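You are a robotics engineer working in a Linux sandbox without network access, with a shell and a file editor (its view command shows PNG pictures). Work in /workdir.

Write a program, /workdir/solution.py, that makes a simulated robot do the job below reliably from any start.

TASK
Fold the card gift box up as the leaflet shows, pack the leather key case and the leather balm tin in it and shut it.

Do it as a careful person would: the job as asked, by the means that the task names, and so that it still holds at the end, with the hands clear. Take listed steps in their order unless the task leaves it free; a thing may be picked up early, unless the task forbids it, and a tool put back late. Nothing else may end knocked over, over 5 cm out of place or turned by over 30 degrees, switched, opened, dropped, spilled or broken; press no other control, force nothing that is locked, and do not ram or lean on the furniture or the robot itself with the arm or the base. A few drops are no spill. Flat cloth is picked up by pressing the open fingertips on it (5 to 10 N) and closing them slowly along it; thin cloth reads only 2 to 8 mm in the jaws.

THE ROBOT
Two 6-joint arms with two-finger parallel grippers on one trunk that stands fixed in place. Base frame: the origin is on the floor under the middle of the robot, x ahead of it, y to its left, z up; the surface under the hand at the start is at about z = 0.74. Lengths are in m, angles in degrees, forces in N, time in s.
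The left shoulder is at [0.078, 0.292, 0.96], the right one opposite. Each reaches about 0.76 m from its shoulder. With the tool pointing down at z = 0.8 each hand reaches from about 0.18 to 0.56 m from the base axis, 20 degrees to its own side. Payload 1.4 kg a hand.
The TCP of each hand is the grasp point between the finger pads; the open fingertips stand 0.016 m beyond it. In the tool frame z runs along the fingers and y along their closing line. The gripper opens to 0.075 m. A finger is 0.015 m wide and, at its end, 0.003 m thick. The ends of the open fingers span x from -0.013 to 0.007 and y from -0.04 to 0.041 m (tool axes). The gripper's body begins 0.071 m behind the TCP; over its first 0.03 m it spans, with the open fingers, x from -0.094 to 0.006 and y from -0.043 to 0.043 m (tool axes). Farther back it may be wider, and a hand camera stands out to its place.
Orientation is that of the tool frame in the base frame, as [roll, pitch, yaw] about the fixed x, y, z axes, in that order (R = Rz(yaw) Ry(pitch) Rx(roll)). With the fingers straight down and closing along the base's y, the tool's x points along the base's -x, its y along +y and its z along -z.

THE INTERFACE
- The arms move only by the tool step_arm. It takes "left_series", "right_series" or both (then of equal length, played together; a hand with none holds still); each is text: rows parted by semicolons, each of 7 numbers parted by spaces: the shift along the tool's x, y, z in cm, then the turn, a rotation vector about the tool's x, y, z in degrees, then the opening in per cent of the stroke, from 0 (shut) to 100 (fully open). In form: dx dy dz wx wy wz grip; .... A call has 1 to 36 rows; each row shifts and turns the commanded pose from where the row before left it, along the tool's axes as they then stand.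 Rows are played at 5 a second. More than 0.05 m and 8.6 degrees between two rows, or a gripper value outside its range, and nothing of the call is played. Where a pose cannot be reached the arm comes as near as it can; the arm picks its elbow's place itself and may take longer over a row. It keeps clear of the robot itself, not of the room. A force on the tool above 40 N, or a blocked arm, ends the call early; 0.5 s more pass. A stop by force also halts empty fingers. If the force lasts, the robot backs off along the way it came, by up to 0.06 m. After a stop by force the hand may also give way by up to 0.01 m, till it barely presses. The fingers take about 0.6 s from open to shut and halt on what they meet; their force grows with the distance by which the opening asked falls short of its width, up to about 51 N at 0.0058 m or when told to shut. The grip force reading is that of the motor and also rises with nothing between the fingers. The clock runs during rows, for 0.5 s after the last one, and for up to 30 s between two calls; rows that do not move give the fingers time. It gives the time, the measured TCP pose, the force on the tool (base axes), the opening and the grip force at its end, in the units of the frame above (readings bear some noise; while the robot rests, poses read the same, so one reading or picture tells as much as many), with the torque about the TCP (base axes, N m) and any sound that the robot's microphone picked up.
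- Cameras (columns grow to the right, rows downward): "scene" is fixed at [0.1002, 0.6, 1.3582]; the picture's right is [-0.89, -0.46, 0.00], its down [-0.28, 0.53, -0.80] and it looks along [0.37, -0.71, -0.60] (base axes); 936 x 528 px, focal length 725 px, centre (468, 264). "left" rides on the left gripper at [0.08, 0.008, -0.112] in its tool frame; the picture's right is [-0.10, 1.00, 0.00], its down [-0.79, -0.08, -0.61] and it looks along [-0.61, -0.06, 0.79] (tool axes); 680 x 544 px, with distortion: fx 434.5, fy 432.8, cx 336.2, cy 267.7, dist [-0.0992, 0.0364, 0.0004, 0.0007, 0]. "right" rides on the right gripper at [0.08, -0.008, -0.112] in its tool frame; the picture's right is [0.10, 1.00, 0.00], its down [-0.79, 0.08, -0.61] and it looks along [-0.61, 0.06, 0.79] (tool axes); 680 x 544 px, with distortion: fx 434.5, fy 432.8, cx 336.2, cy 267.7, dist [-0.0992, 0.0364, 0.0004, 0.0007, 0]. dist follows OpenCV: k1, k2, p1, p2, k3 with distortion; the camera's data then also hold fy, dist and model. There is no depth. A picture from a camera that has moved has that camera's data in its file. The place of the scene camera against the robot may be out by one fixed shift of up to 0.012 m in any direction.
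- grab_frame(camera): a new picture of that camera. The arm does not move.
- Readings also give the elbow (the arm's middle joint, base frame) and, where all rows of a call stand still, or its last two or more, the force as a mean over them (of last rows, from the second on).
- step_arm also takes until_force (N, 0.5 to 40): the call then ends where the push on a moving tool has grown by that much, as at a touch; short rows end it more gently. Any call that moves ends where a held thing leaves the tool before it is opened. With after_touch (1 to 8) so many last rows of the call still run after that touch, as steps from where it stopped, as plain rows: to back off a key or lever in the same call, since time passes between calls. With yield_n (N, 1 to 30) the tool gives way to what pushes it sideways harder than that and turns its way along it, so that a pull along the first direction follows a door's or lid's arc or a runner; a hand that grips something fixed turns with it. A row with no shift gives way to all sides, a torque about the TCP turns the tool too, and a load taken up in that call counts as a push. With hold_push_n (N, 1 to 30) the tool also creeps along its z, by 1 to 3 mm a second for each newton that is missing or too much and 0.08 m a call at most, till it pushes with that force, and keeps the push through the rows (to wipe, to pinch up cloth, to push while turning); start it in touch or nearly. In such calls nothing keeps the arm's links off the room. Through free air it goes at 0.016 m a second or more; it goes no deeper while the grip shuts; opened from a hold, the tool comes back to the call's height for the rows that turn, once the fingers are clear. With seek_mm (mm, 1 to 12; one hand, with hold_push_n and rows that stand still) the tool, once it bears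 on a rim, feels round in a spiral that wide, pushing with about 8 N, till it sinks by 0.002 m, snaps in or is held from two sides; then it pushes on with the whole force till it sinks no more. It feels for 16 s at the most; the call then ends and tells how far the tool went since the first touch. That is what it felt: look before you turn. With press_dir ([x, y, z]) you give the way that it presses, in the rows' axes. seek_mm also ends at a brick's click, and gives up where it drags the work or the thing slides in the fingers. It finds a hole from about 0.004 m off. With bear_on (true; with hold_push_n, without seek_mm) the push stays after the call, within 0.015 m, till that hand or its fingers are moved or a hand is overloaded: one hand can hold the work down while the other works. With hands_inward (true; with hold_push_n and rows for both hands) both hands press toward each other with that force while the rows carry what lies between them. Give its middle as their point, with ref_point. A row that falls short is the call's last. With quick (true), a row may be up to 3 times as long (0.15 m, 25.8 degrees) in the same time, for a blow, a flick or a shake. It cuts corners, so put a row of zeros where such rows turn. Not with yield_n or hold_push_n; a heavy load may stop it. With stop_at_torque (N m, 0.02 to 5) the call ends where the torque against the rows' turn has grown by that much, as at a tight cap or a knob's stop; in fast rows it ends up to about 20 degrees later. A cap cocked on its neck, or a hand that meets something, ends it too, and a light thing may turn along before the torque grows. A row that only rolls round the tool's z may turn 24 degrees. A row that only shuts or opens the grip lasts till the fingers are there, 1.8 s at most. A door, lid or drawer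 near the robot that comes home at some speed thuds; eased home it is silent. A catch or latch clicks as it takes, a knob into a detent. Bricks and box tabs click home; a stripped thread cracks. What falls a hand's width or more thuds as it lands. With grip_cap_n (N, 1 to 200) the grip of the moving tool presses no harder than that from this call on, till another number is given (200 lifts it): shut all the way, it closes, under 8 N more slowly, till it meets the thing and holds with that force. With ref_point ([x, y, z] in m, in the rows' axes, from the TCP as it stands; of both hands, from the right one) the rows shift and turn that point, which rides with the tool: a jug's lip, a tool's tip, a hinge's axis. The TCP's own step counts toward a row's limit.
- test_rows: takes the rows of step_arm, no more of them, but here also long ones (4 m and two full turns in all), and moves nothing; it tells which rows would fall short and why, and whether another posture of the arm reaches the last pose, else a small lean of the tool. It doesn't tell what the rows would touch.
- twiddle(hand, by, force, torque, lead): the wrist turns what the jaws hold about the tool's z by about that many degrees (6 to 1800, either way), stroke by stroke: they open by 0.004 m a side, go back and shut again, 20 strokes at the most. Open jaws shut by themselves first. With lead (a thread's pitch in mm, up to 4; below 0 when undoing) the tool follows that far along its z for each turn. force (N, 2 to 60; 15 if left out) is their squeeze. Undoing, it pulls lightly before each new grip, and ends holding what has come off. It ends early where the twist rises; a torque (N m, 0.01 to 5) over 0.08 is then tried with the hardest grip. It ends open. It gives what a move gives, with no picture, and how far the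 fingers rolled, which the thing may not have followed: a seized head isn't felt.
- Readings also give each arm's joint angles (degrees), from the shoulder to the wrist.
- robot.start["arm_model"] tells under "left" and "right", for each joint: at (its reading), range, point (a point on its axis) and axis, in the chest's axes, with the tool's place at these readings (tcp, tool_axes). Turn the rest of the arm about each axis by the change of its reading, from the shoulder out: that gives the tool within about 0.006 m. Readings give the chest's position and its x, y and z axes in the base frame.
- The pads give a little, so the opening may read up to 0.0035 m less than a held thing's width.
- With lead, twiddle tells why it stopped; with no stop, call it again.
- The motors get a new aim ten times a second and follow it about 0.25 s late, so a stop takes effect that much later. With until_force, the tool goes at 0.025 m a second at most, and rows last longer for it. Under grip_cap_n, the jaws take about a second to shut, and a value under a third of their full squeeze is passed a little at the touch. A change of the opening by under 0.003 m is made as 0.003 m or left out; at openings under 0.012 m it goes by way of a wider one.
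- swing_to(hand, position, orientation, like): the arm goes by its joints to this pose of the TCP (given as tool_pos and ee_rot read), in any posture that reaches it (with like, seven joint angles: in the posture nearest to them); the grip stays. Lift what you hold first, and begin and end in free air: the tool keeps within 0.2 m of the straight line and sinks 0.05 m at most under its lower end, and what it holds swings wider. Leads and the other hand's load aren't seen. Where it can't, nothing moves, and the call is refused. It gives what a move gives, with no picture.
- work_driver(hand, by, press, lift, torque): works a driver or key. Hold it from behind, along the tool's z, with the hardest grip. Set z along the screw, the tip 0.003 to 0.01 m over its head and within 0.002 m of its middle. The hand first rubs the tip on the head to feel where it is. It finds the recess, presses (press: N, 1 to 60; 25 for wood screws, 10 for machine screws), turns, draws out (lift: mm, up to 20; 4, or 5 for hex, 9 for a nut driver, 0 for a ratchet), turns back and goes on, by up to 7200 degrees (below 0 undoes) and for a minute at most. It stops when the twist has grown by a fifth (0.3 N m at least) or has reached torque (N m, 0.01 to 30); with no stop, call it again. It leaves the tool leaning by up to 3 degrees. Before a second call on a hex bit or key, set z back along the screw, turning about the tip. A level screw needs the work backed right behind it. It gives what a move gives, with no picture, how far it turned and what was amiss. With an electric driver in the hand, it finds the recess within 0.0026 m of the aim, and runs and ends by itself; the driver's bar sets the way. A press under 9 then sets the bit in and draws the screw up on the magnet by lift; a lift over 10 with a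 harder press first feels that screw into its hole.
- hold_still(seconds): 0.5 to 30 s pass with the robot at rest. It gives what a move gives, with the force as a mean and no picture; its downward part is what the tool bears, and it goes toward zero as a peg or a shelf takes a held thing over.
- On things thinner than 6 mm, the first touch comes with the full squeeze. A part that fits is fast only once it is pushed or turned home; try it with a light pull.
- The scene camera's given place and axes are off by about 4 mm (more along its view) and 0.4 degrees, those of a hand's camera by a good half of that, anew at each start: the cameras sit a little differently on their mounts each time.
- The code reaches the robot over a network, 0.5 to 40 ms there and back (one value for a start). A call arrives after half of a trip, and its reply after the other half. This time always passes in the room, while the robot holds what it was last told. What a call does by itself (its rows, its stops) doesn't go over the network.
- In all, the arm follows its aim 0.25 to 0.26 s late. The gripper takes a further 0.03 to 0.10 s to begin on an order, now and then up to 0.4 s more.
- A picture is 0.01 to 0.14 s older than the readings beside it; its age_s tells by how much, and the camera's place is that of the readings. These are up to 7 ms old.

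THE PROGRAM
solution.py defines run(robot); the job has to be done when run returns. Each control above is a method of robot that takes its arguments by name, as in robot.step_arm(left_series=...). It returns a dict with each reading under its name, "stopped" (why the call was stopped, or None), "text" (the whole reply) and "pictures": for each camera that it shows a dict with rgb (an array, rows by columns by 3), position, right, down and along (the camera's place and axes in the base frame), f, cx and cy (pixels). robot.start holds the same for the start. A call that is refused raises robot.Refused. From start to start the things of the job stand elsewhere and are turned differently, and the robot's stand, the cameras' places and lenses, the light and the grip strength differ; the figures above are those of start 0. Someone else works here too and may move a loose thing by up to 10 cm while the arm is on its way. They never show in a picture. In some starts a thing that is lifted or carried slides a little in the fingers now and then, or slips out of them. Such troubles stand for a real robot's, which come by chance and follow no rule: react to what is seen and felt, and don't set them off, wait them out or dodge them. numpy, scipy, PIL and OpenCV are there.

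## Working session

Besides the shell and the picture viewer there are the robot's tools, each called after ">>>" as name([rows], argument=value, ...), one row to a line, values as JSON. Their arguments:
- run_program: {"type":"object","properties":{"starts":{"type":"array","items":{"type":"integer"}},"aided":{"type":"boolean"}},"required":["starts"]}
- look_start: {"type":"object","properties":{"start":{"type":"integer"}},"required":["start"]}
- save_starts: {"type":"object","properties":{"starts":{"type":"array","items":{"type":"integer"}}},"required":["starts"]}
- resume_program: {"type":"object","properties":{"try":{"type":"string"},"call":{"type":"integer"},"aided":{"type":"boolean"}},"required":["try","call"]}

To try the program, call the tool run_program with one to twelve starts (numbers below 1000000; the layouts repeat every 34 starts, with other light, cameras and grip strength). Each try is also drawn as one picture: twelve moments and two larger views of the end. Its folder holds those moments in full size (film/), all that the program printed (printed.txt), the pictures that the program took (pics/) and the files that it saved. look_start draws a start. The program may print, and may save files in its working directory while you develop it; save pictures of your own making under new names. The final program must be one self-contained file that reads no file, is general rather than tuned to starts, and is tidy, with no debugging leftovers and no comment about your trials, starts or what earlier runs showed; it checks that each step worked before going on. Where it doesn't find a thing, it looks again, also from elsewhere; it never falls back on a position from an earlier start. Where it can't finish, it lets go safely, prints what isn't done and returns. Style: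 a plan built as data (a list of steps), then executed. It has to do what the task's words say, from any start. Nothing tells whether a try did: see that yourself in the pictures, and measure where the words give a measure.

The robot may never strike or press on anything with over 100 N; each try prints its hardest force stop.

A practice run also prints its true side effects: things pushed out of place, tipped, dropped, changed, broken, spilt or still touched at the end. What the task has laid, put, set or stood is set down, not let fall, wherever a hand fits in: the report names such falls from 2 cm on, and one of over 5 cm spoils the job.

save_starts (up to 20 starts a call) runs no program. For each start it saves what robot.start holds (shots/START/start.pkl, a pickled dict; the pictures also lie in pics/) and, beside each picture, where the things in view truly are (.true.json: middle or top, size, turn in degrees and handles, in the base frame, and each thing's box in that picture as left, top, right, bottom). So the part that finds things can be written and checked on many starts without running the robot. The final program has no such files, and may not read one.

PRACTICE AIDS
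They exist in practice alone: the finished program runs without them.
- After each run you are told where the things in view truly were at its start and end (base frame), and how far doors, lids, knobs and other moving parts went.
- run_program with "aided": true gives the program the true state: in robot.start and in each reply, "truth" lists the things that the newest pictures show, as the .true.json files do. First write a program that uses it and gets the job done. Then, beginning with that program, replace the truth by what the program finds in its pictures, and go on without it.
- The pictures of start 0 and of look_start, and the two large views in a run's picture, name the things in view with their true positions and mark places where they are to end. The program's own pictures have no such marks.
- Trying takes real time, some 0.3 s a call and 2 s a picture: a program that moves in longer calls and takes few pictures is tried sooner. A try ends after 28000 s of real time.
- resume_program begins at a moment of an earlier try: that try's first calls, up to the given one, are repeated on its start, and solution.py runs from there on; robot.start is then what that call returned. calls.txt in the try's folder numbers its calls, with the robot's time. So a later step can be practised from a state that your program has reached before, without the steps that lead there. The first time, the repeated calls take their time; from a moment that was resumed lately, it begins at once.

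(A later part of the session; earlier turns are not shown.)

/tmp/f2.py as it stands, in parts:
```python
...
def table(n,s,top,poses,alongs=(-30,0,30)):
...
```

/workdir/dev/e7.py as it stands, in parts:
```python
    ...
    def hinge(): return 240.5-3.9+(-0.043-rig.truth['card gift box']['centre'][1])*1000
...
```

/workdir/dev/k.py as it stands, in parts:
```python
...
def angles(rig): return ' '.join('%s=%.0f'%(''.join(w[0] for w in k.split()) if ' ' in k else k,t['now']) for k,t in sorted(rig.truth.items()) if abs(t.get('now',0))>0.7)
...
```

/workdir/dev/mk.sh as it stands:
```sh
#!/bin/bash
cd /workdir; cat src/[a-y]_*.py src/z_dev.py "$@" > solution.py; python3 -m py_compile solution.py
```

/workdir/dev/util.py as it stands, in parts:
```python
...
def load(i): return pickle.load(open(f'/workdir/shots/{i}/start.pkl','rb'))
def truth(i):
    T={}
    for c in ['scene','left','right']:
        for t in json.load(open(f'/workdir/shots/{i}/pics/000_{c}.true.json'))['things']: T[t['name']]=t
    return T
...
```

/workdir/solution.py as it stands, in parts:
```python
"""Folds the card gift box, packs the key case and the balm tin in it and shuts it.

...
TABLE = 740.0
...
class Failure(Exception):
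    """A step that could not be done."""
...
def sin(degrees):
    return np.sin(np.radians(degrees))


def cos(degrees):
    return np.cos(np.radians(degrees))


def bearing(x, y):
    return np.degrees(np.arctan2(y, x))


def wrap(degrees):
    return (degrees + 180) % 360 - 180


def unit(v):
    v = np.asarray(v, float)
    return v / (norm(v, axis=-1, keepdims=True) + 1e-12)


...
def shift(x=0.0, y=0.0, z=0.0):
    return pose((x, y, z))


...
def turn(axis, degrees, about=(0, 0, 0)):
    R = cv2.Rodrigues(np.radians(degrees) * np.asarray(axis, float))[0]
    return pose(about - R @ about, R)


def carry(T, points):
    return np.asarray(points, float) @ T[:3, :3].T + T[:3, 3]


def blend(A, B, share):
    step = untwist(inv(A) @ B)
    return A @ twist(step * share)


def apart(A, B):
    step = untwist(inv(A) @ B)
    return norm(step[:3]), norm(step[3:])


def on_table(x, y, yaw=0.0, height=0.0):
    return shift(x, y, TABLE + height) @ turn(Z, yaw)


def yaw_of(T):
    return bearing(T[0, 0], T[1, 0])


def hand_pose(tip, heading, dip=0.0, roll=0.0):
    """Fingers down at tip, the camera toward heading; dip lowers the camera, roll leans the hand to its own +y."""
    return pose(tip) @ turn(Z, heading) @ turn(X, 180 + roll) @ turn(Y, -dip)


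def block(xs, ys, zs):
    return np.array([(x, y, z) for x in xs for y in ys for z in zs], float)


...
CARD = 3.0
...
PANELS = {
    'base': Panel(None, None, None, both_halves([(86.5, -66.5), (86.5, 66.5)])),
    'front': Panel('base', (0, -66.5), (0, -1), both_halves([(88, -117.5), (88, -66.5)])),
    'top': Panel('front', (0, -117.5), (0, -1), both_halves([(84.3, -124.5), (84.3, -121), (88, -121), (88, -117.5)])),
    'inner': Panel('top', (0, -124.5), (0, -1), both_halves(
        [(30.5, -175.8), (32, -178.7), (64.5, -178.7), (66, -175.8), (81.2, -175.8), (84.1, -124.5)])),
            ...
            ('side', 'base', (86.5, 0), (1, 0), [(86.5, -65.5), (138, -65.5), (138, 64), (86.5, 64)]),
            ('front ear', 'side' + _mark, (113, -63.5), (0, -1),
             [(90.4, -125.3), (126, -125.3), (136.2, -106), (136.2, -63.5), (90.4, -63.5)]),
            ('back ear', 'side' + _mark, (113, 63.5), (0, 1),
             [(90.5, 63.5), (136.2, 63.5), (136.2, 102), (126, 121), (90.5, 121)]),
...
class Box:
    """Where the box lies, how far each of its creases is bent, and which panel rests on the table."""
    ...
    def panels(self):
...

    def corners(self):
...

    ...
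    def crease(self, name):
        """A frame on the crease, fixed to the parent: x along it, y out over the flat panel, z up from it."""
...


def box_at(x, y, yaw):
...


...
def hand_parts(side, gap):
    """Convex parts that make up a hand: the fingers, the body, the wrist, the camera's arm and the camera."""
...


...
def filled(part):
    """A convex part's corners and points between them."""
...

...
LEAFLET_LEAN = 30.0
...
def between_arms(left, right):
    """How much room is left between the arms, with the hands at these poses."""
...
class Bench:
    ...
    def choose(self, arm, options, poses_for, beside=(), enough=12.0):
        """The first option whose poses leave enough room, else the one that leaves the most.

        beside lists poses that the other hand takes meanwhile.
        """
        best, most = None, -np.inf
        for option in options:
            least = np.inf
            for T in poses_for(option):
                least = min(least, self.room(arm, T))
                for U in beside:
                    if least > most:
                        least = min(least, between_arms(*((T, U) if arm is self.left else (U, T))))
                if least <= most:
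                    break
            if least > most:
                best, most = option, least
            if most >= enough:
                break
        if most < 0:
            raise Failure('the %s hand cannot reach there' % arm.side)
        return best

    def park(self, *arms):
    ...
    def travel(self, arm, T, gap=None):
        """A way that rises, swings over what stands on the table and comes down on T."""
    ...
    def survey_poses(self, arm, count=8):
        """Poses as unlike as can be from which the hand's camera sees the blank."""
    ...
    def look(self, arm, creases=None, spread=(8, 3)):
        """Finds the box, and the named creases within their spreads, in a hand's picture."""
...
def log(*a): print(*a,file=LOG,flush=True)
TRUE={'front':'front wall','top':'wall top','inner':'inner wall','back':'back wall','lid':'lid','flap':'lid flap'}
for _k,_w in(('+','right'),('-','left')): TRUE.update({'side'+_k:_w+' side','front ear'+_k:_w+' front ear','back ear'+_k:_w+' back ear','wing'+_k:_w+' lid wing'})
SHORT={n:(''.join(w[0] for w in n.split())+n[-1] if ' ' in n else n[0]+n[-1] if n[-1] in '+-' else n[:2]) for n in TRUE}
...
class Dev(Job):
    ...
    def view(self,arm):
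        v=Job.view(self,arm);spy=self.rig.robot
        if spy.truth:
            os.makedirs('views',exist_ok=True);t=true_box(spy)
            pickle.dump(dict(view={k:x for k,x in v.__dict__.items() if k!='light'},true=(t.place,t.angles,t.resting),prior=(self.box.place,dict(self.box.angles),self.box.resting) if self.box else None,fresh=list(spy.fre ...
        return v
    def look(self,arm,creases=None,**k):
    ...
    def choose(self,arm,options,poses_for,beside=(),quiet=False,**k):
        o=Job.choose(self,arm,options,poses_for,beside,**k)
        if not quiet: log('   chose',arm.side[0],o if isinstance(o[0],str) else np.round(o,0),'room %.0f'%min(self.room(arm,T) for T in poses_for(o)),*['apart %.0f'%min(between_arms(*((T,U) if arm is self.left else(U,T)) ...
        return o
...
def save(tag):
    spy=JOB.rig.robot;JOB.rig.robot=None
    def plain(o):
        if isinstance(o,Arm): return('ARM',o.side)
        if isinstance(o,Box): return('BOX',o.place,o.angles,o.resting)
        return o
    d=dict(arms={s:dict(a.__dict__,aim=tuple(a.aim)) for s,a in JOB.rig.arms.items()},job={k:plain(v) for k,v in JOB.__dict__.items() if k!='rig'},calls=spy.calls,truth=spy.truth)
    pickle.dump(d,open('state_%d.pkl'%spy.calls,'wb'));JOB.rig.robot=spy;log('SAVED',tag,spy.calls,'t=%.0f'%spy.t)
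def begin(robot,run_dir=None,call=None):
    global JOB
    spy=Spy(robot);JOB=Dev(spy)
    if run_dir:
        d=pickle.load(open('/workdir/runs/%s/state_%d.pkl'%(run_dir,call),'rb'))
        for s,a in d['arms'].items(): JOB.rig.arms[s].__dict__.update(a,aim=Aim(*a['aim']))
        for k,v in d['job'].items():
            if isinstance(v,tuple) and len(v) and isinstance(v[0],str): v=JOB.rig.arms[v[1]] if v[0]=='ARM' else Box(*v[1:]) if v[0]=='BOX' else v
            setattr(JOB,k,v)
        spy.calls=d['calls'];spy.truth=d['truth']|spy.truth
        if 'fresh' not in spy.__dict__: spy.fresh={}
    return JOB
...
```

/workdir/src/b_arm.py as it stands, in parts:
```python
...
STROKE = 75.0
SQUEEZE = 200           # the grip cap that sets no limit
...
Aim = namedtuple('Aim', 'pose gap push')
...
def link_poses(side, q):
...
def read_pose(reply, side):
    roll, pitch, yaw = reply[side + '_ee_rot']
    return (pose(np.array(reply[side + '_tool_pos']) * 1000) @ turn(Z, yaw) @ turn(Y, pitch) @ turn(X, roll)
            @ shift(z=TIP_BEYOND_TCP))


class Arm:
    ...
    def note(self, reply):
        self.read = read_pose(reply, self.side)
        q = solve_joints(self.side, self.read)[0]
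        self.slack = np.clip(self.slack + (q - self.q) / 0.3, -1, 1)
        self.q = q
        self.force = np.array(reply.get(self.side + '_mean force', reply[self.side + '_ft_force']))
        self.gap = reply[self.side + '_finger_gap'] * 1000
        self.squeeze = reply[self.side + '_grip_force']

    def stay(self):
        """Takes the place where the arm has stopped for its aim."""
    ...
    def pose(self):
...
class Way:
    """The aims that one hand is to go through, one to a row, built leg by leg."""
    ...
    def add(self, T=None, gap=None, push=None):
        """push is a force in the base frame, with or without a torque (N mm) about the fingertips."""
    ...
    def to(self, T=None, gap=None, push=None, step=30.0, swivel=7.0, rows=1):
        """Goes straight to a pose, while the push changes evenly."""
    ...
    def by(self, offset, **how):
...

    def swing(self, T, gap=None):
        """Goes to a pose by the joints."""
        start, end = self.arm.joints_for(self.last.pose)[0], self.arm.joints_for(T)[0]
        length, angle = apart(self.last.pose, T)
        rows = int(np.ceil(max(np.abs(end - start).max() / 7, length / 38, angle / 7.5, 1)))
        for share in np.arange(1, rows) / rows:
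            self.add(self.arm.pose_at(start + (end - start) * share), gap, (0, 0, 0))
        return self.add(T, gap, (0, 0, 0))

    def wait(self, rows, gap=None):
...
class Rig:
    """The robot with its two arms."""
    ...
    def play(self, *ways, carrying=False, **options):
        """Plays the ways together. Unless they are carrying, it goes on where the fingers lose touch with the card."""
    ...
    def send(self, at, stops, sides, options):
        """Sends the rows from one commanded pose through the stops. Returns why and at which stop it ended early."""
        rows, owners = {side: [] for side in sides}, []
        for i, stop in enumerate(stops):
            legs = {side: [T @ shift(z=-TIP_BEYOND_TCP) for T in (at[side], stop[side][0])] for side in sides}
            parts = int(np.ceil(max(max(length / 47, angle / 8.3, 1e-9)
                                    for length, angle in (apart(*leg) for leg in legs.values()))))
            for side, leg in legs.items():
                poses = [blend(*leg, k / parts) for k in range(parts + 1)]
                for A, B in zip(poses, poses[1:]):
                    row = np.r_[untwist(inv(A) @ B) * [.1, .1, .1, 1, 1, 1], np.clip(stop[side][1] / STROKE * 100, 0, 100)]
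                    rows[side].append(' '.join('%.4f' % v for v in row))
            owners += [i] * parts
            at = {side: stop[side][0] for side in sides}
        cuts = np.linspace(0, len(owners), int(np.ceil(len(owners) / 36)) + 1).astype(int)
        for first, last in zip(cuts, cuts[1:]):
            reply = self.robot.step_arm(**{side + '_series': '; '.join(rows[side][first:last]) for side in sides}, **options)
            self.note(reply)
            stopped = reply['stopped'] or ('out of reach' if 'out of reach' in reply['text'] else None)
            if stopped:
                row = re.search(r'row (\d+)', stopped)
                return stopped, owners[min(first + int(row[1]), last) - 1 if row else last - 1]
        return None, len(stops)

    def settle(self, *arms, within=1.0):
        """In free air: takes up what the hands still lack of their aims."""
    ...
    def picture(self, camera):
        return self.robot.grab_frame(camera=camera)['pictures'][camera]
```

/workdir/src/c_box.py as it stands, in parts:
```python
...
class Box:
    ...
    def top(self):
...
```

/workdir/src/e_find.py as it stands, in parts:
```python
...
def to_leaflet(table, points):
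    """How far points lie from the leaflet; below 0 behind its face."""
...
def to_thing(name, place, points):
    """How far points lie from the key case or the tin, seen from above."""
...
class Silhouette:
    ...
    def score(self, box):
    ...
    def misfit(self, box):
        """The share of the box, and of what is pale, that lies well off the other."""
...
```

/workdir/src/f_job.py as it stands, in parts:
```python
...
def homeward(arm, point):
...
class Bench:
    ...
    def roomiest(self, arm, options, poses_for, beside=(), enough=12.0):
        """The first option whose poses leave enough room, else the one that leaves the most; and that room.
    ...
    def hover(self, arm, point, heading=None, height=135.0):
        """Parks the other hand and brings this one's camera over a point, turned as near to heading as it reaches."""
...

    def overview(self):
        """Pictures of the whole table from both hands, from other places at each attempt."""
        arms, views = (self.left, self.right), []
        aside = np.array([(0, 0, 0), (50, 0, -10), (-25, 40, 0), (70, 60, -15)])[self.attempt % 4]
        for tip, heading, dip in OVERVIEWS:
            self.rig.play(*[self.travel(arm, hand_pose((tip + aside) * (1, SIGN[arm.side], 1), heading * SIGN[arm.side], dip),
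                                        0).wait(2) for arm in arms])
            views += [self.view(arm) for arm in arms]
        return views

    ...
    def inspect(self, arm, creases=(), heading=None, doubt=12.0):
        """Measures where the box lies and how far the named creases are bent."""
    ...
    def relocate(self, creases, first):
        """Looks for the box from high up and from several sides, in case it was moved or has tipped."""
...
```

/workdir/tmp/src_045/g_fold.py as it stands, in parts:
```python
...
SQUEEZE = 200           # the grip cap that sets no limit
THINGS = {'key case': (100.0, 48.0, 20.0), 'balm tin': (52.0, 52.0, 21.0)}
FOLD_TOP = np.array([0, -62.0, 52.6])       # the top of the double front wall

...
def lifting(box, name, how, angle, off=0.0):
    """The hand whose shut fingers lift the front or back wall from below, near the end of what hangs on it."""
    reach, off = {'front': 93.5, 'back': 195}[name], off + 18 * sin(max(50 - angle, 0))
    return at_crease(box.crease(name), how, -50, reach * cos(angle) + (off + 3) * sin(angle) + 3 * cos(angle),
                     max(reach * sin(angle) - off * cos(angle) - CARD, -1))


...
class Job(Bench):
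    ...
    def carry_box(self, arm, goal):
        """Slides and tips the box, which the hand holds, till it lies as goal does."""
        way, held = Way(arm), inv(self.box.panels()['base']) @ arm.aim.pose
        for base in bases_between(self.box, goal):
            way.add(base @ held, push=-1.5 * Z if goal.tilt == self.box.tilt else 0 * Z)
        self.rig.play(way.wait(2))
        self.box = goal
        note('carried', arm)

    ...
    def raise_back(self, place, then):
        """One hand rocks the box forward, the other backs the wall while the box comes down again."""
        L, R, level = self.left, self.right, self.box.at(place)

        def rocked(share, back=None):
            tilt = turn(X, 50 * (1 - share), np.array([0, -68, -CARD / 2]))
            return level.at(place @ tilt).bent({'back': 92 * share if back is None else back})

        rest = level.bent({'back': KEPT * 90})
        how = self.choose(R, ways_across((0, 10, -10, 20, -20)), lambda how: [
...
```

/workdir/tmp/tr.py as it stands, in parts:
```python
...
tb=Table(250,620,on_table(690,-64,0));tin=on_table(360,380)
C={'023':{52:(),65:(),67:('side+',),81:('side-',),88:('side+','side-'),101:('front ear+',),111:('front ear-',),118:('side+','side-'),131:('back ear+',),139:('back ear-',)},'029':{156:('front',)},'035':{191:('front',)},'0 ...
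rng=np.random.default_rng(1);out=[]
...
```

```bash
cd /workdir; cat > src/g_meet.py <<'E'
# ---------------------------------------------------------------- how a hand meets the card

KEPT = 0.595            # a crease keeps this share of the angle at which it is held
BACK_RESTS = 42.0       # the back wall keeps less, under the weight of the lid
LID_HINGE = np.array([0, 66.5, 51.5])
SIDES = ('side+', 'side-')


def length_of(name):
    """How far a panel stands out from its crease."""
    return ((np.array(PANELS[name].outline) - PANELS[name].hinge) @ PANELS[name].out).max()


def steps(start, end, step):
    return np.linspace(start, end, int(abs(end - start) / step) + 2)[1:]


def ways_across(dips, alongs=(0,)):
    """Ways to set the fingers across a crease: the hand's heading and dip, and the place along the crease."""
    return [(heading, dip, along) for dip in dips for along in alongs for heading in (0, 180)]


def at_crease(frame, how, roll, out, up):
    """The hand with its fingers across a crease, rolled about it; up counts from the card's top."""
    heading, dip, along = how
    return (frame @ shift(along, out, up + CARD / 2 + 5 * sin(abs(dip))) @ turn(X, roll)
            @ hand_pose((0, 0, 0), heading, dip))


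def by_faces(frame, how, angle, grip=25.0):
    """The hand that holds a panel by its faces, with the fingertips at grip from the crease."""
    heading, dip, along = how
    return frame @ turn(X, angle - 90) @ hand_pose((along, 0, grip), heading, dip)


def by_wall(box, name, how):
    """The hand that holds a side or the double front wall from above."""
    if name == 'front':
        return by_faces(box.crease(name) @ shift(y=-3.5), how, 90, 16)
    return by_faces(box.crease(name), how, box.angles[name], 30)


def bending(frame, how, angle, grip, length):
    """Pose and gap of the hand that bends a panel over; far over, the fingers part and the upper one presses on."""
    lean = min(angle - 90, 50)
    gap = CARD + (length - grip + 5) * sin(angle - 90 - lean)
    T = frame @ turn(X, angle) @ shift(how[2], grip, -CARD / 2) @ turn(X, lean - angle) @ shift(y=-gap / 2)
    return T @ hand_pose((0, 0, 0), *how[:2]), gap if angle > 140 else 0.0


def folding(box, name, how, peak):
    """The outermost poses of a hand that folds a flat panel up."""
    frame, length = box.crease(name), length_of(name)
    return [at_crease(frame, how, 0, length - 33, 0), bending(frame, how, peak + 3, 25, length)[0],
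            at_crease(frame, how, 40, 15, 18), by_faces(frame, how, 90, 85)]


def by_top_edge(box, name, how, angle, lift=0.0):
    """The hand that holds an upright ear from above."""
    heading, dip = how[:2]
    frame = box.crease(name)
    up = np.sign(frame[2, 0])
    return frame @ turn(X, angle) @ shift(up * (4 + lift), 40) @ turn(Y, 90 * up) @ hand_pose((0, 0, 0), 90 + heading, dip)


def standing(box, spot, heading, dip, lift=0.0):
    """The hand with its fingertips standing on a spot of the flat card."""
    return hand_pose(carry(box.place, (*spot, CARD / 2 + lift + 5 * sin(abs(dip)))), heading, dip)


def rolling(box, how, front, over, off=0.0):
    """Pose, gap and push of the hand whose upper finger raises the front wall and rolls its upper part over.

    The lower finger then backs the front wall from outside.
    """
    frame = box.crease('front')
    panel = box.bent({'front': front, 'top': over / 2, 'inner': over / 2}).panels()['inner']
    touch = (0, -np.interp(over, (20, 90, 115, 150), (160, 156, 159, 171)),
             -CARD / 2 - off - 18 * sin(max(50 - front - over, 0)))
    _, out, up = carry(inv(frame) @ panel, touch)
    lean = np.interp(front + over, (20, 90, 150, 180, 210, 240), (50, 40, 38, 26, 14, 0))
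    out, up = out + np.interp(over, (60, 120), (3, 0)), up - CARD / 2
    gap = np.clip((np.interp(over, (60, 90), (8, 2)) - out) / cos(lean), 0, 50) if over > 60 else 45.0
    T = at_crease(frame, how, -lean, out + gap / 2 * cos(lean), up - gap / 2 * sin(lean))
    push = panel[:3, 2] * np.interp(over, (15, 40), (2, 6))
    push = push * (1, 1, 0) * np.interp(over, (70, 100), (1, 0)) + Z * min(push[2], np.interp(over, (90, 120), (9, -2)))
    return T, gap, push


def behind_wall(box, how, off=0.0):
    """The hand whose shut fingers push the back wall from outside, just under the lid."""
    wall = box.panels()['back']
    lean = np.interp(90 - np.degrees(np.arcsin(np.clip(wall[2, 2], -1, 1))), (50, 90), (62, 35))
    return (pose(carry(wall, (how[2], 104, -CARD / 2 - 2.5 - off))) @ turn(Z, yaw_of(box.place)) @ turn(X, -lean)
            @ hand_pose((0, 0, 0), *how[:2]))


def on_lid(box, how, swung, off=0.0):
    """The hand whose shut fingers push the lid from behind, when it has swung so far from flat."""
    lid = box.bent({'back': min(swung, 90), 'lid': max(swung - 90, 0)}).panels()['lid']
    _, out, up = carry(inv(box.crease('back')) @ lid, (0, 192, -CARD - off))
    return at_crease(box.crease('back'), how, -np.interp(swung, (50, 90, 150, 180), (58, 45, 32, 28)), out, up - CARD / 2)


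def at_front(box, how, y, z, lean):
    """The hand that leans out over the front wall, its shut fingertips at y and z of the box."""
    return at_crease(box.crease('front'), how, -lean, PANELS['front'].hinge[1] - y, z - CARD / 2)


def around(place, how, lift=0.0):
    """The hand with its fingers around a thing: how gives its turn against the thing, its dip and its roll."""
    askew, dip, roll = how
    return hand_pose(place[:3, 3] + (5 + 5 * sin(abs(dip)) + 35 * sin(abs(roll)) + lift) * Z, yaw_of(place) + askew, dip, roll)


def lies_between(start, goal):
    """The ways in which the box lies as it slides, turns and tips from one lie to another."""
    middle = (0, 50, 0)
    spin, tilt = wrap(yaw_of(goal.place) - yaw_of(start.place)), goal.tilt - start.tilt
    run = carry(goal.place, middle) - carry(start.place, middle)
    lies = []
    for share in steps(0, 1, 1 / max(norm(run) / 18, abs(spin) / 5, abs(tilt) / 5, 2)):
        place = pose(run * share) @ turn(Z, spin * share, carry(start.place, middle)) @ start.place
        lies.append(start.at(place @ turn(X, -start.tilt - tilt * share, np.array([0, 66.5, -CARD / 2])), 'base'))
    return lies[:-1] + [goal]


def lies_near(box, goal, slack):
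    run, spin = apart(box.place @ shift(y=50), goal.place @ shift(y=50))
    return run < slack and spin < slack / 3 and box.resting == goal.resting


E
cat > src/h_job.py <<'E'
# ---------------------------------------------------------------- the job

# Where the box lies for a piece of work: x counts from the line along which work is done.
# On its back, it is the middle of the lid that lies there.
Lie = namedtuple('Lie', 'x y yaw resting', defaults=['base'])


def require(condition, complaint):
    if not condition:
        raise Failure(complaint)


class Job(Bench):

    # ------------------------------------------------------------ moving the box

    @property
    def line(self):
        """How far ahead work is done: in good reach, short of the leaflet and well on the table."""
        leaflet = carry(self.table.leaflet, [(0, LEAFLET_WIDTH / 2, 0), (0, -LEAFLET_WIDTH / 2, 0)])[:, 0].min()
        return max(min(400, leaflet - 175), self.table.near + 92)

    def off_leaflet(self, box):
        lack = max(15 - to_leaflet(self.table, box.corners()).min(), 0)
        return box.at(pose(-lack / cos(LEAFLET_LEAN) * self.table.leaflet[:3, 0]) @ box.place)

    def lying(self, lie):
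        place = box_at(self.line + lie.x, lie.y, lie.yaw) @ shift(y=-190 * (lie.resting == 'back'))
        return self.off_leaflet(self.box.at(place, lie.resting))

    def take_wall(self, arm, name, how):
        T = by_wall(self.box, name, how)
        self.rig.play(self.travel(arm, T @ shift(z=-60), 50).to(T, step=14).to(gap=0, rows=4), grip_cap_n=SQUEEZE)
        require(1 < arm.gap < 13, 'the %s hand has missed the wall' % arm.side)

    def carry_box(self, arm, goal):
        """Slides and tips the box, which the hand holds, till it lies as goal does."""
        way, held = Way(arm), inv(self.box.panels()['base']) @ arm.aim.pose
        for box in lies_between(self.box, goal):
            way.add(self.off_leaflet(box).panels()['base'] @ held, push=-1.5 * Z * (goal.tilt == self.box.tilt))
        self.box = self.off_leaflet(goal)
        self.rig.play(way.wait(2), carrying=True)

    def let_go(self, arm):
        self.rig.play(Way(arm).to(push=0 * Z, rows=2).wait(3, 45).to(arm.aim.pose @ shift(z=-60)))

    def bring(self, lie, slack=25.0):
        """Takes the box by an upright wall and moves it, in as many goes as the reach asks, till it lies so."""
        walls = ['front'] if self.box.angles['inner'] > 60 else [name for name in SIDES if self.box.angles[name] > 70]
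        options = [(name, how) for how in ways_across((0, 12, -12, 24, 36), (0, 30, -30)) for name in walls]
        for _ in range(4):
            if lies_near(self.box, self.lying(lie), slack):
                return
            path = [self.box] + [self.off_leaflet(box) for box in lies_between(self.box, self.lying(lie))]
            for count in (len(path), len(path) // 2 + 1, len(path) // 4 + 1):
                grips = {arm: self.roomiest(arm, options, lambda option: [
                    by_wall(path[k], *option) @ shift(z=-back)
                    for k in (0, count - 1, count // 2) for back in (0, 60)], enough=20) for arm in (self.left, self.right)}
                arm = max(grips, key=lambda arm: min(grips[arm][1], 20) - 0.1 * abs(grips[arm][0][1][1]))
                if grips[arm][1] > 8:
                    break
            require(grips[arm][1] > 0, 'no hand reaches a wall')
            self.park(self.other(arm))
            self.take_wall(arm, *grips[arm][0])
            self.carry_box(arm, path[count - 1])
            self.let_go(arm)
            if count < len(path):
                self.inspect(arm)
        require(lies_near(self.box, self.lying(lie), slack), 'the box does not get to its place')

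    def stances(self, arm, spot):
        home = homeward(arm, carry(self.box.place, (*spot, 0)))
        return [(spot, home + by, dip) for dip in (0, 12, 24, 36) for by in (0, 30, -30, 60, -60, 90, -90)]

    def pin(self, arm, stances, beside, force):
        """Pins the card to the table with shut fingertips, clear of the poses that the other hand will take."""
        stance = self.choose(arm, stances, lambda stance: [standing(self.box, *stance) @ shift(z=-back)
                                                           for back in (0, 75)], beside)
        T = standing(self.box, *stance)
        self.rig.play(self.travel(arm, T @ shift(z=-75), 0).to(pose(8 * Z) @ T, step=20))
        self.rig.settle(arm, within=2)
        self.rig.play(Way(arm).to(T, rows=2).to(push=-force * Z, rows=3))

    def unpin(self, arm):
        self.rig.play(Way(arm).to(push=0 * Z, rows=3).to(arm.aim.pose @ shift(z=-75)))

    def drag(self, arm, run):
        """Slides the flat blank along under the open fingertips."""
        stances = [stance for spot in ((0, 0), (0, 90), (0, -90), (0, 180)) for stance in self.stances(arm, spot)]
        stance = self.choose(arm, sorted(stances, key=lambda stance: stance[2]), lambda stance: [
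            pose(by) @ standing(self.box, *stance) for by in (0 * run, run)])
        T = standing(self.box, *stance)
        self.park(self.other(arm))
        self.rig.play(self.travel(arm, pose(12 * Z) @ T, STROKE).to(T, rows=2).to(push=-12 * Z, rows=3)
                      .to(push=3.5 * unit(run) - 12 * Z, rows=2).by(run, step=12).wait(1).to(push=0 * Z, rows=4).by(30 * Z))
        self.box = self.box.at(pose(run) @ self.box.place)

    # ------------------------------------------------------------ the sides, the wings and the flap

    def prise(self, arm, name, how):
        """Pins the parent with one finger and rolls the panel's edge up with the other, so that it stays a little raised."""
        frame, length = self.box.crease(name), length_of(name)
        span = length * cos(self.box.angles[name])

        def rolled(roll, gap, back, lift=0.0):
            T = at_crease(frame, how, roll, -back + (gap / 2 + 1) * cos(roll), (gap / 2 + 1) * sin(roll) + lift)
            pinned = carry(frame, (how[2], -back + 12 * (roll < 0), 0)) - T[:3, 3]
            push = -26 * frame[:3, 2] - 2 * frame[:3, 1]
            return T, np.r_[push, np.cross(pinned, push)]

        back = min(STROKE - 10 - span, 16)
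        wide = back + span + 10
        self.rig.play(self.travel(arm, rolled(-2.3, wide, back, 25)[0], wide).to(rolled(-2.3, wide, back, 6)[0], step=8))
        self.rig.settle(arm)
        T, push = rolled(-2.3, wide, back)
        self.rig.play(Way(arm).to(T, step=4).to(push=push, rows=3).wait(2))
        T, push = rolled(-2.3, back + span, back)
        self.rig.play(Way(arm).to(T, 0, push, rows=3).wait(3), grip_cap_n=13)
        back = np.clip(arm.gap - span, 1, 22)
        for start, end in ((-2.3, 10), (10, 20), (20, 30), (30, 40)):
            way = Way(arm)
            for roll in steps(start, end, 5.5):
                T, push = rolled(roll, back * cos(roll) + np.sqrt(length**2 - (back * sin(roll))**2), back)
                way.add(T, 0, push)
            self.rig.play(way.wait(1))
        self.rig.rest(2)
        way = Way(arm).wait(1, min(arm.gap + 15, STROKE))
        for roll in steps(40, 0, 7):
            T, push = rolled(roll, length + 14, 1)
            way.add(T, length + 14, push * 0.6)
        self.rig.play(way.wait(1), grip_cap_n=SQUEEZE)

    def stand_up(self, arm, name, how, angle=24.0):
        """With one finger in the crease, shuts the fingers on a panel that is a little raised, which stands it upright."""
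        frame, length = self.box.crease(name), length_of(name)
        way = Way(arm)
        for bent in steps(angle - 5, 90, 6):
            climbed = max(length * (1 - sin(angle) / sin(min(bent, 50))), 0)
            gap = (length - climbed) * cos(bent)
            way.add(at_crease(frame, how, 0, climbed * cos(bent) + gap / 2, climbed * sin(bent)), max(gap - 5, 0),
                    -10 * frame[:3, 2])
        self.rig.play(way.to(gap=0, rows=2).to(push=-3 * frame[:3, 2], rows=2))

    def straddle(self, arm, name, how):
        """Shuts the fingers on a panel that is already well raised."""
        frame, span = self.box.crease(name), length_of(name) * cos(self.box.angles[name])
        T = by_faces(frame, how, 90, 20)
        beside = pose(span / 2 * frame[:3, 1]) @ T
        self.rig.play(self.travel(arm, pose(45 * Z) @ beside, min(abs(span) + 35, STROKE)).to(beside, step=12)
                      .to(T, 0, -3 * Z, rows=5).wait(2))

    def overbend(self, arm, name, how, peak):
        """Holds an upright panel so far over that it springs back to where it is wanted."""
        frame, length, rest = self.box.crease(name), length_of(name), max(KEPT * peak, 87)
        grip = np.clip(carry(inv(frame), arm.pose[:3, 3])[2], 6, length - 8)
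        way = Way(arm).to(by_faces(frame, how, 90, grip), rows=2).wait(2)
        for bent in steps(90, peak + 3, 6):
            way.add(*bending(frame, how, bent, grip, length), -6 * frame[:3, 2])
        self.rig.play(way.wait(2))
        self.rig.rest(5)
        way = Way(arm)
        for bent in steps(peak + 3, rest, 6):
            way.add(*bending(frame, how, bent, grip, length), -2 * frame[:3, 2])
        self.rig.play(way.wait(1).to(gap=45, push=0 * Z, rows=3).to(by_faces(frame, how, rest, 85)))
        self.box = self.box.bent({name: KEPT * peak})

    def fold_up(self, arm, name, peak):
        """Folds a side, a wing or the flap up where the box lies."""
        def grip():
            alongs = (0,) if name.startswith('wing') else (0, 25, -25)
            return self.choose(arm, ways_across((10, 0, 20, -10, 30, -20), alongs),
                               lambda how: folding(self.box, name, how, peak))

        heading = yaw_of(self.box.crease(name)) + grip()[0]
        self.inspect(arm, [name], heading, 6)
        if self.attempt and self.box.angles[name] > KEPT * peak - 8:
            return
        how = grip()
        if self.box.angles[name] < 33:
            self.prise(arm, name, how)
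            self.stand_up(arm, name, how)
        else:
            self.straddle(arm, name, how)
        require(1 < arm.gap < 7, 'the %s has not come up' % name)
        self.overbend(arm, name, how, peak)
        self.inspect(arm, [name], heading)
        require(self.box.angles[name] > KEPT * peak - 13, 'the %s has sprung back' % name)

    def handiest_side(self, box, peak):
        """The hand and the side that are best for each other as the blank lies, and the room that they have."""
        rooms = {(arm, name): self.roomiest(arm, ways_across((10, 0, 20), (0, 25, -25)),
                                            lambda how: folding(box, name, how, peak), enough=20)[1]
                 for arm in (self.right, self.left) for name in SIDES
                 if carry(box.crease(name), (0, 30, 0))[0] > self.table.near}
        best = max(rooms, key=lambda pair: min(rooms[pair], 20))
        return *best, rooms[best]

    def fold_first_side(self, peak):
        """Drags the blank to where a hand has room to fold one of its sides, and folds that."""
        raised = [name for name in SIDES if self.box.angles[name] > 20]
        arm, name, room = self.handiest_side(self.box, peak)
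        for _ in range(0 if raised else 5):
            if room > 12:
                break
            self.inspect(arm)
            x, y = self.box.place[:2, 3]
            runs = sorted((np.array([self.line + dx - x, to - y, 0]) for dx in (30, 0, -30) for to in range(-200, 61, 65)), key=norm)
            boxes = (self.off_leaflet(self.box.at(pose(run) @ self.box.place)) for run in runs)
            goal = next((box for box in boxes if self.handiest_side(box, peak)[2] >= 20), None)
            require(goal, 'there is no room to fold a side')
            arm = self.handiest_side(goal, peak)[0]
            self.drag(arm, (goal.place - self.box.place)[:3, 3])
            if not self.look_again(arm):
                self.relocate((), arm)
            arm, name, room = self.handiest_side(self.box, peak)
        self.fold_side(arm, (raised or [name])[0], peak)

    def look_again(self, arm):
        self.hover(arm, carry(self.box.place, (0, 30, 0)), height=180)
        return self.look(arm, [self.box], (30, 5), {})

    def fold_side(self, arm, name, peak):
        self.fold_up(arm, name, peak)
        self.box = self.box.bent({'front ear' + name[-1]: -10, 'back ear' + name[-1]: -10})

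    def fold_second_side(self, lie, peak):
        self.bring(lie)
        self.fold_side(self.right, min(SIDES, key=self.box.angles.get), peak)

    def fold_on_lid(self, side, name, lie, peak):
        self.bring(lie, 35)
        self.fold_up(self.rig.arms[side], name, peak)

    # ------------------------------------------------------------ the ears

    def turn_ear(self, arm, name, how, peak):
        angle, rest = self.box.angles[name], KEPT * peak
        self.rig.play(self.travel(arm, by_top_edge(self.box, name, how, angle, 45), 36))
        self.rig.settle(arm)
        self.rig.play(Way(arm).to(by_top_edge(self.box, name, how, angle), step=12).to(gap=0, rows=4))
        require(1 < arm.gap < 7, 'the %s is not between the fingers' % name)
        way = Way(arm)
        for bent in steps(angle, peak, 8):
            way.add(by_top_edge(self.box, name, how, bent))
        self.rig.play(way.wait(2))
        self.rig.rest(5)
        way = Way(arm)
        for bent in steps(peak, rest, 8):
            way.add(by_top_edge(self.box, name, how, bent))
        self.rig.play(way.to(gap=30, rows=3).to(by_top_edge(self.box, name, how, rest, 70), step=15))
        self.box = self.box.bent({name: rest})

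    def turn_ears(self, side, ears, lie, spots, peak):
        """One hand pins the blank at one of the spots while the other turns two ears in."""
        def poses(name, how):
            return [by_top_edge(self.box, name, how, angle) for angle in (-10, 50, 100, peak)]

        arm = self.rig.arms[side]
        self.bring(lie)
        self.inspect(arm, SIDES + ears * (self.attempt > 0), doubt=5)
        grips = {name: self.choose(arm, ways_across((0, 10, -10, 20, -20, 30)), lambda how: poses(name, how))
                 for name in ears if self.box.angles[name] < 78}
        holder = self.other(arm)
        self.pin(holder, [stance for spot in spots for stance in self.stances(holder, spot)],
                 [arm.aim.pose] + [T for name, how in grips.items() for T in poses(name, how)], 16)
        for name, how in grips.items():
            self.turn_ear(arm, name, how, peak)
        self.unpin(holder)
        self.inspect(arm, ears)
        require(min(self.box.angles[name] for name in ears) > 75, 'an ear has sprung back')

    # ------------------------------------------------------------ the front wall

    def raise_front(self, lie):
        """One hand lifts the box so that the other gets under the front wall, then holds it down while that is raised."""
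        arm, holder = self.left, self.right
        if self.box.angles['front'] > 28:
            return
        self.bring(lie, 70)
        self.inspect(holder)
        goal = self.lying(lie)
        how = self.choose(arm, ways_across((0, 10, 20, -10), (50, 25, 0)),
                          lambda how: [rolling(goal, how, front, 0)[0] for front in (0, 40, 75)])
        held = self.choose(holder, ways_across((0, 12, -12, 24), (0, 25)), lambda held: [
            pose(lift * Z) @ by_wall(box, 'side-', held) for box in (self.box, goal) for lift in (0, 50)],
            [rolling(goal, how, 75, 10)[0]])
        self.take_wall(holder, 'side-', held)
        self.carry_box(holder, goal)
        under, outward = rolling(self.box, how, 0, 0)[0], -self.box.place[:3, 1]
        self.rig.play(Way(holder).by(50 * Z, push=0 * Z, step=15), self.travel(arm, pose(25 * outward + 8 * Z) @ under, 0),
                      carrying=True)
        self.rig.settle(arm)
        self.rig.play(Way(arm).to(pose(20 * outward) @ under, push=-1 * Z, rows=2).to(under, step=8).wait(1))
        self.rig.play(Way(holder).by(-50 * Z, step=12).to(push=-14 * Z, rows=3).wait(1))
        way = Way(arm)
        for front in steps(8, 75, 4.5):
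            way.add(*rolling(self.box, how, front, 10))
        self.rig.play(way.wait(1))
        self.rig.rest(3)
        way = Way(arm)
        for front in steps(75, 40, 8):
            way.add(rolling(self.box, how, front, 0, (75 - front) / 2)[0], push=0 * Z)
        self.rig.play(way.to(way.last.pose @ shift(z=-70)))
        self.let_go(holder)
        self.box = self.box.bent({'front': 39})
        self.inspect(arm, ['front'])
        require(self.box.angles['front'] > 25, 'the front wall has not come up')

    def roll_over(self, arm, how):
        """Pushes the front wall upright, rolls its upper part inward, pinches both flat and draws the inner wall down."""
        front, over = self.box.angles['front'], min(self.box.angles['top'] + self.box.angles['inner'], 120)
        frame, (T, gap, _) = self.box.crease('front'), rolling(self.box, how, front, over, 18)
        way = self.travel(arm, T @ shift(z=-70), gap).to(T, step=20).to(rolling(self.box, how, front, over)[0], step=8)
        for angle in steps(front, 90, 7):
            way.add(*rolling(self.box, how, angle, max(over, 5)))
        self.rig.play(way.wait(1))
        way = Way(arm)
        for angle in steps(max(over, 5), 150, 4):
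            way.add(*rolling(self.box, how, 90, angle))
        self.rig.play(way.wait(3))
        way = Way(arm).to(at_crease(frame, how, 0, -16, 3), 36, -1 * Z, rows=3).wait(3)
        for gap in (30, 24, 18, 12):
            way.to(at_crease(frame, how, 0, 2 - gap / 2, 3), gap, rows=2).wait(2)
        self.rig.play(way)
        self.rig.play(Way(arm).to(at_crease(frame, how, 0, -2.5, 3), 0, rows=2).wait(5), grip_cap_n=28)
        require(6 < arm.gap < 13, 'the inner wall is not between the fingers')
        self.rig.rest(3)
        way = Way(arm).to(at_crease(frame, how, 0, -2.5, 0), push=-14 * Z, rows=3)
        self.rig.play(way.to(push=-30 * Z, rows=12).wait(4).to(push=0 * Z, rows=6).wait(2))
        self.rig.play(Way(arm).wait(4, 30).by(75 * Z), grip_cap_n=SQUEEZE)
        self.box = self.box.bent({'front': 90, 'top': 80, 'inner': 100})

    def lock_front(self, lie):
        """Rolls the front wall over the ears and presses its tabs into their slots."""
        arm, holder, creases = self.left, self.right, ('front', 'top', 'inner')
        if self.attempt:
            self.inspect(arm, creases)
        self.rig.heard = ''
        how = self.choose(arm, ways_across((10, 0, 20, -10)), lambda how: [
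            rolling(self.box, how, *angles)[0] for angles in ((40, 0), (90, 0), (90, 60), (90, 120), (90, 150))])
        self.rig.play(self.travel(arm, pose(-90 * self.box.place[:3, 1]) @ rolling(self.box, how, 90, 0)[0]))
        self.pin(holder, [((0, 44), yaw_of(self.box.place) + 90 + by, dip) for dip in (42, 35, 48) for by in (0, 8, -8)],
                 [rolling(self.box, how, 90, 150)[0]], 26)
        if sum(self.box.angles[name] for name in creases) < 250:
            self.roll_over(arm, how)
        for along, force in ((0, 28), (45, 30), (-45, 30)):
            if self.rig.heard.count('click') < 2:
                T = at_crease(self.box.crease('front'), (how[0], 0, along), 0, -4.5, 54)
                self.rig.play(Way(arm).to(pose(12 * Z) @ T, 0).wait(3))
                self.rig.settle(arm)
                self.rig.play(Way(arm).to(T, rows=3).to(push=-force * Z, rows=10).wait(3).to(push=0 * Z, rows=4).by(40 * Z))
        self.unpin(holder)
        require(self.rig.heard.count('click') >= 2, 'the tabs have not clicked home')
        self.box = self.box.bent(dict.fromkeys(creases + SIDES + ('front ear+', 'front ear-'), 90.0))

    # ------------------------------------------------------------ the back wall

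    def raise_back(self, lie, then):
        """One hand rocks the box forward, the other backs the wall while the box comes down again."""
        def rocked(share, back=None):
            tilt = turn(X, 50 * (1 - share), np.array([0, -68, -CARD / 2]))
            return level.at(level.place @ tilt).bent({'back': 92 * share if back is None else back})

        holder, arm = self.left, self.right
        if self.box.angles['back'] > 33:
            return
        self.inspect(holder)
        level = self.lying(lie)
        how = self.choose(arm, ways_across((0, 10, -10, 20, -20)), lambda how: [
            behind_wall(box, how) @ shift(z=-back) for box, back in (
                (rocked(0), 190), (rocked(0), 0), (rocked(1), 0), (rocked(1, 53), 0), (rocked(1, 53), 160))])
        self.box = self.box.bent({'back': BACK_RESTS})
        tipped = self.lying(then)
        held = self.choose(holder, ways_across((0, 12, -12, 24), (0, 30, -30)), lambda held: [
            by_wall(box, 'front', held) for box in (self.box, level, rocked(0), tipped)])
        self.box = self.box.bent({'back': level.angles['back']})
        self.take_wall(holder, 'front', held)
        self.carry_box(holder, level)
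        way, behind = Way(holder), behind_wall(rocked(0), how, 12)
        for share in steps(1, 0, 0.1):
            way.add(by_wall(rocked(share, 0), 'front', held), push=-2 * Z)
        self.rig.play(way, self.travel(arm, behind @ shift(z=-190), 0), carrying=True)
        self.rig.play(Way(arm).to(behind))
        self.rig.settle(holder, arm, within=2)
        holding, pushing = Way(holder), Way(arm)
        for share in steps(0, 1, 0.045):
            box = rocked(share)
            push = 6 * share * box.panels()['back'][:3, 2]
            holding.add(by_wall(box, 'front', held), push=-push - (2 + 6 * share) * Z)
            pushing.add(behind_wall(box, how), push=push)
        self.rig.play(holding.wait(1), pushing.wait(1))
        self.rig.rest(5)
        way = Way(arm)
        for back in steps(90, 53, 7):
            way.add(behind_wall(rocked(1, back), how, (90 - back) / 4), push=0 * Z)
        self.rig.play(way.to(way.last.pose @ shift(z=-160)), Way(holder).to(push=-2 * Z, rows=4))
        self.box = level.bent({'back': BACK_RESTS})
        self.park(arm)
        self.carry_box(holder, tipped)
        self.let_go(holder)
        self.inspect(arm, ['back'], doubt=8)
        require(self.box.angles['back'] > 30, 'the back wall has not stayed up')

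    def stand(self, lie):
        self.inspect(self.left, ['back'], doubt=5)
        self.bring(lie)
        self.inspect(self.left, ['back'], doubt=5)
        require(self.box.resting == 'base', 'the box does not stand on its base')

    # ------------------------------------------------------------ the key case and the tin

    def clearance(self, name, T, gap=STROKE):
        """How far the fingertips of a hand that takes one thing stay from the other."""
        tips = np.vstack([filled(carry(T, finger)) for finger in hand_parts('left', gap)[:2]])
        return min([to_thing(other, place, tips[tips[:, 2] < TABLE + 26]).min(initial=99)
                    for other, place in self.things.items() if other != name], default=99)

    def grips_on(self, name, dips, rolls=(0,), askews=(0,)):
        """The ways to take a thing in which the fingers stay clear of the other one."""
        askews = (0, 30, -30, 60, -60, 90) if name == 'balm tin' else askews
        grips = [(askew + flip, dip, roll) for dip in dips for roll in rolls for askew in askews for flip in (0, 180)]
        return [how for how in grips if self.clearance(name, around(self.things[name], how)) > 6]

    def take(self, name, how):
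        arm, place = self.left, self.things[name]
        self.rig.play(self.travel(arm, around(place, how, 35), STROKE))
        self.rig.settle(arm, within=1.5)
        self.rig.play(Way(arm).to(around(place, how), step=10).wait(1))
        require(arm.lack < 9, 'a finger has landed on the %s' % name)
        self.rig.play(Way(arm).to(gap=0, rows=6), grip_cap_n=25)
        require(abs(arm.gap - THINGS[name].width) < 9, 'the %s is not between the fingers' % name)

    def put_aside(self, name, x):
        """Slides a thing to the left, out of the way of the box; over the other one it is lifted."""
        arm, start = self.left, self.find(name)
        if start[1, 3] > 340 and abs(start[0, 3] - self.table.near) > 45:
            return
        others = [(other, place) for other, place in self.things.items() if other != name]

        def free(place, margin):
            outline = carry(place, block(*np.outer(THINGS[name][:2], np.linspace(-0.5, 0.5, 5)), [0]))
            return all(to_thing(*other, outline).min() > margin for other in others)

        x, y = max(340, self.table.near + 55) + x, np.clip(self.table.left - 55, 345, 375)
        goals = [on_table(x + by, y, 0 if name == 'key case' else yaw_of(start)) for by in (0, 30, 60, 100, 150)]
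        goal = next((goal for goal in goals if free(goal, 18)), goals[-1])
        grips = self.grips_on(name, (0, 15, -15, 30, 40), (0, 10, -10), (0, 15, -15, 28, -28))

        def ends(option):
            (askew, dip, roll), end = option
            square = 180 * round(askew / 180) if name == 'key case' else askew
            return around(start, (askew, dip, roll)), around(goal @ turn(Z, end), (square, dip, roll))

        option = self.choose(arm, [(how, end) for how in grips for end in (0, 180, 25, -25, 155, -155)], ends)
        self.take(name, option[0])
        first, last = ends(option)
        clear = all(free(blend(start, goal @ turn(Z, 180 * round(wrap(yaw_of(start) - yaw_of(goal)) / 180)), share), 12)
                    for share in steps(0.15, 1, 0.1))
        lift = (3 if clear else 28) * Z
        self.things[name] = goal @ turn(Z, option[1])
        self.rig.play(Way(arm).by(lift, step=10).swing(pose(lift) @ last, step=20).to(last, step=10).wait(2), carrying=True)
        self.rig.play(Way(arm).to(gap=STROKE, rows=3).by(50 * Z), grip_cap_n=SQUEEZE)
        require(self.find(name)[1, 3] > 320, 'the %s has not come along' % name)

    def is_packed(self, name):
        x, y, _ = carry(inv(self.box.place), self.things[name][:3, 3])
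        return abs(x) < 65 and abs(y) < 45

    def pack(self, name, spot):
        """Lifts a thing over the wall and sets it down on a spot of the base, the key case with its length from front to back."""
        arm = self.left
        start = self.find(name)
        if self.is_packed(name):
            return
        goal = self.box.place @ shift(*spot, CARD / 2)
        grips = self.grips_on(name, (0, 10, 20, 30), askews=(0, 15, -15, 28, -28))

        def poses(option):
            how, end = option
            return [around(start, how), around(start, how, 64), around(goal, (end, *how[1:]), 62), around(goal, (end, *how[1:]))]

        option = self.choose(arm, [(how, end) for how in grips for end in (90, 270)], poses)
        self.take(name, option[0])
        _, lifted, above, down = poses(option)
        self.rig.play(Way(arm).to(lifted, step=20).swing(above, step=30), carrying=True)
        self.things[name] = goal @ turn(Z, 90)
        self.rig.settle(arm, within=1.5)
        self.rig.play(Way(arm).to(pose(5 * Z) @ down, step=15).to(down, push=-2 * Z, rows=3).wait(1), carrying=True)
        require(arm.lack < 12, 'the %s does not go in' % name)
        self.rig.play(Way(arm).to(gap=arm.gap + 10, push=0 * Z, rows=4).by(85 * Z, step=20), grip_cap_n=SQUEEZE)
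        self.find(name, CARD)
        require(self.is_packed(name), 'the %s is not in the box' % name)

    # ------------------------------------------------------------ shutting

    def on_arc(self, arm):
        """How far from the lid's hinge the fingertips are, and how far the lid under them has swung."""
        _, y, z = carry(inv(self.box.place), arm.pose[:3, 3]) - LID_HINGE
        return np.hypot(y, z), bearing(y, z) + 1.5

    def follow_lid(self, arm, radius):
        """Takes the box to have slid with the fingertips that rest on its lid. Returns how far the lid has swung."""
        _, y, z = carry(inv(self.box.place), arm.pose[:3, 3]) - LID_HINGE
        self.box = self.box.at(self.box.place @ shift(y=y + np.sqrt(max(radius**2 - z**2, 0))))
        return self.on_arc(arm)[1]

    def lowering(self, arm, degrees):
        """The hand's aim when the lid under it has swung on by so much."""
        tip = carry(self.box.place @ turn(X, degrees, LID_HINGE) @ inv(self.box.place), arm.aim.pose[:3, 3])
        return pose(tip, arm.aim.pose[:3, :3])

    def shut(self):
        """One hand swings the lid over and presses it home; the other pins the box, then tucks the flap in."""
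        tucker, arm = self.left, self.right
        self.inspect(tucker, ['back', 'lid'], doubt=5)
        swung, outward = min(self.box.angles['back'] + self.box.angles['lid'], 145), -self.box.place[:3, 1]
        tuck = self.choose(tucker, ways_across((0, 10, -10, 20)), lambda how: [
            at_front(self.box, how, *at) for at in ((-62, 54, 45), (-104, 60, 0), (-50, 59, 33), (-130, 110, 30))])
        how = self.choose(arm, ways_across((0, 10, -10, 20), (15, 0)), lambda how: [
            on_lid(self.box, how, swung, 20) @ shift(z=-100)] + [on_lid(self.box, how, at) for at in (swung, 90, 150, 180)])
        self.rig.play(self.travel(tucker, at_front(self.box, tuck, -62, 64, 45) @ shift(z=-60), 0)
                      .to(at_front(self.box, tuck, -62, 64, 45)),
                      self.travel(arm, on_lid(self.box, how, swung, 20) @ shift(z=-100), 0))
        self.rig.settle(tucker)
        self.rig.play(Way(tucker).to(at_front(self.box, tuck, -62, 54, 45), rows=2).to(push=-16 * Z, rows=3),
                      Way(arm).to(on_lid(self.box, how, swung, 20)))
        way = Way(arm)
        for at in steps(swung, 151, 7):
            push = np.interp(at, (40, 90, 150), (0, 1.5, 3)) * (sin(at) * outward + cos(at) * Z)
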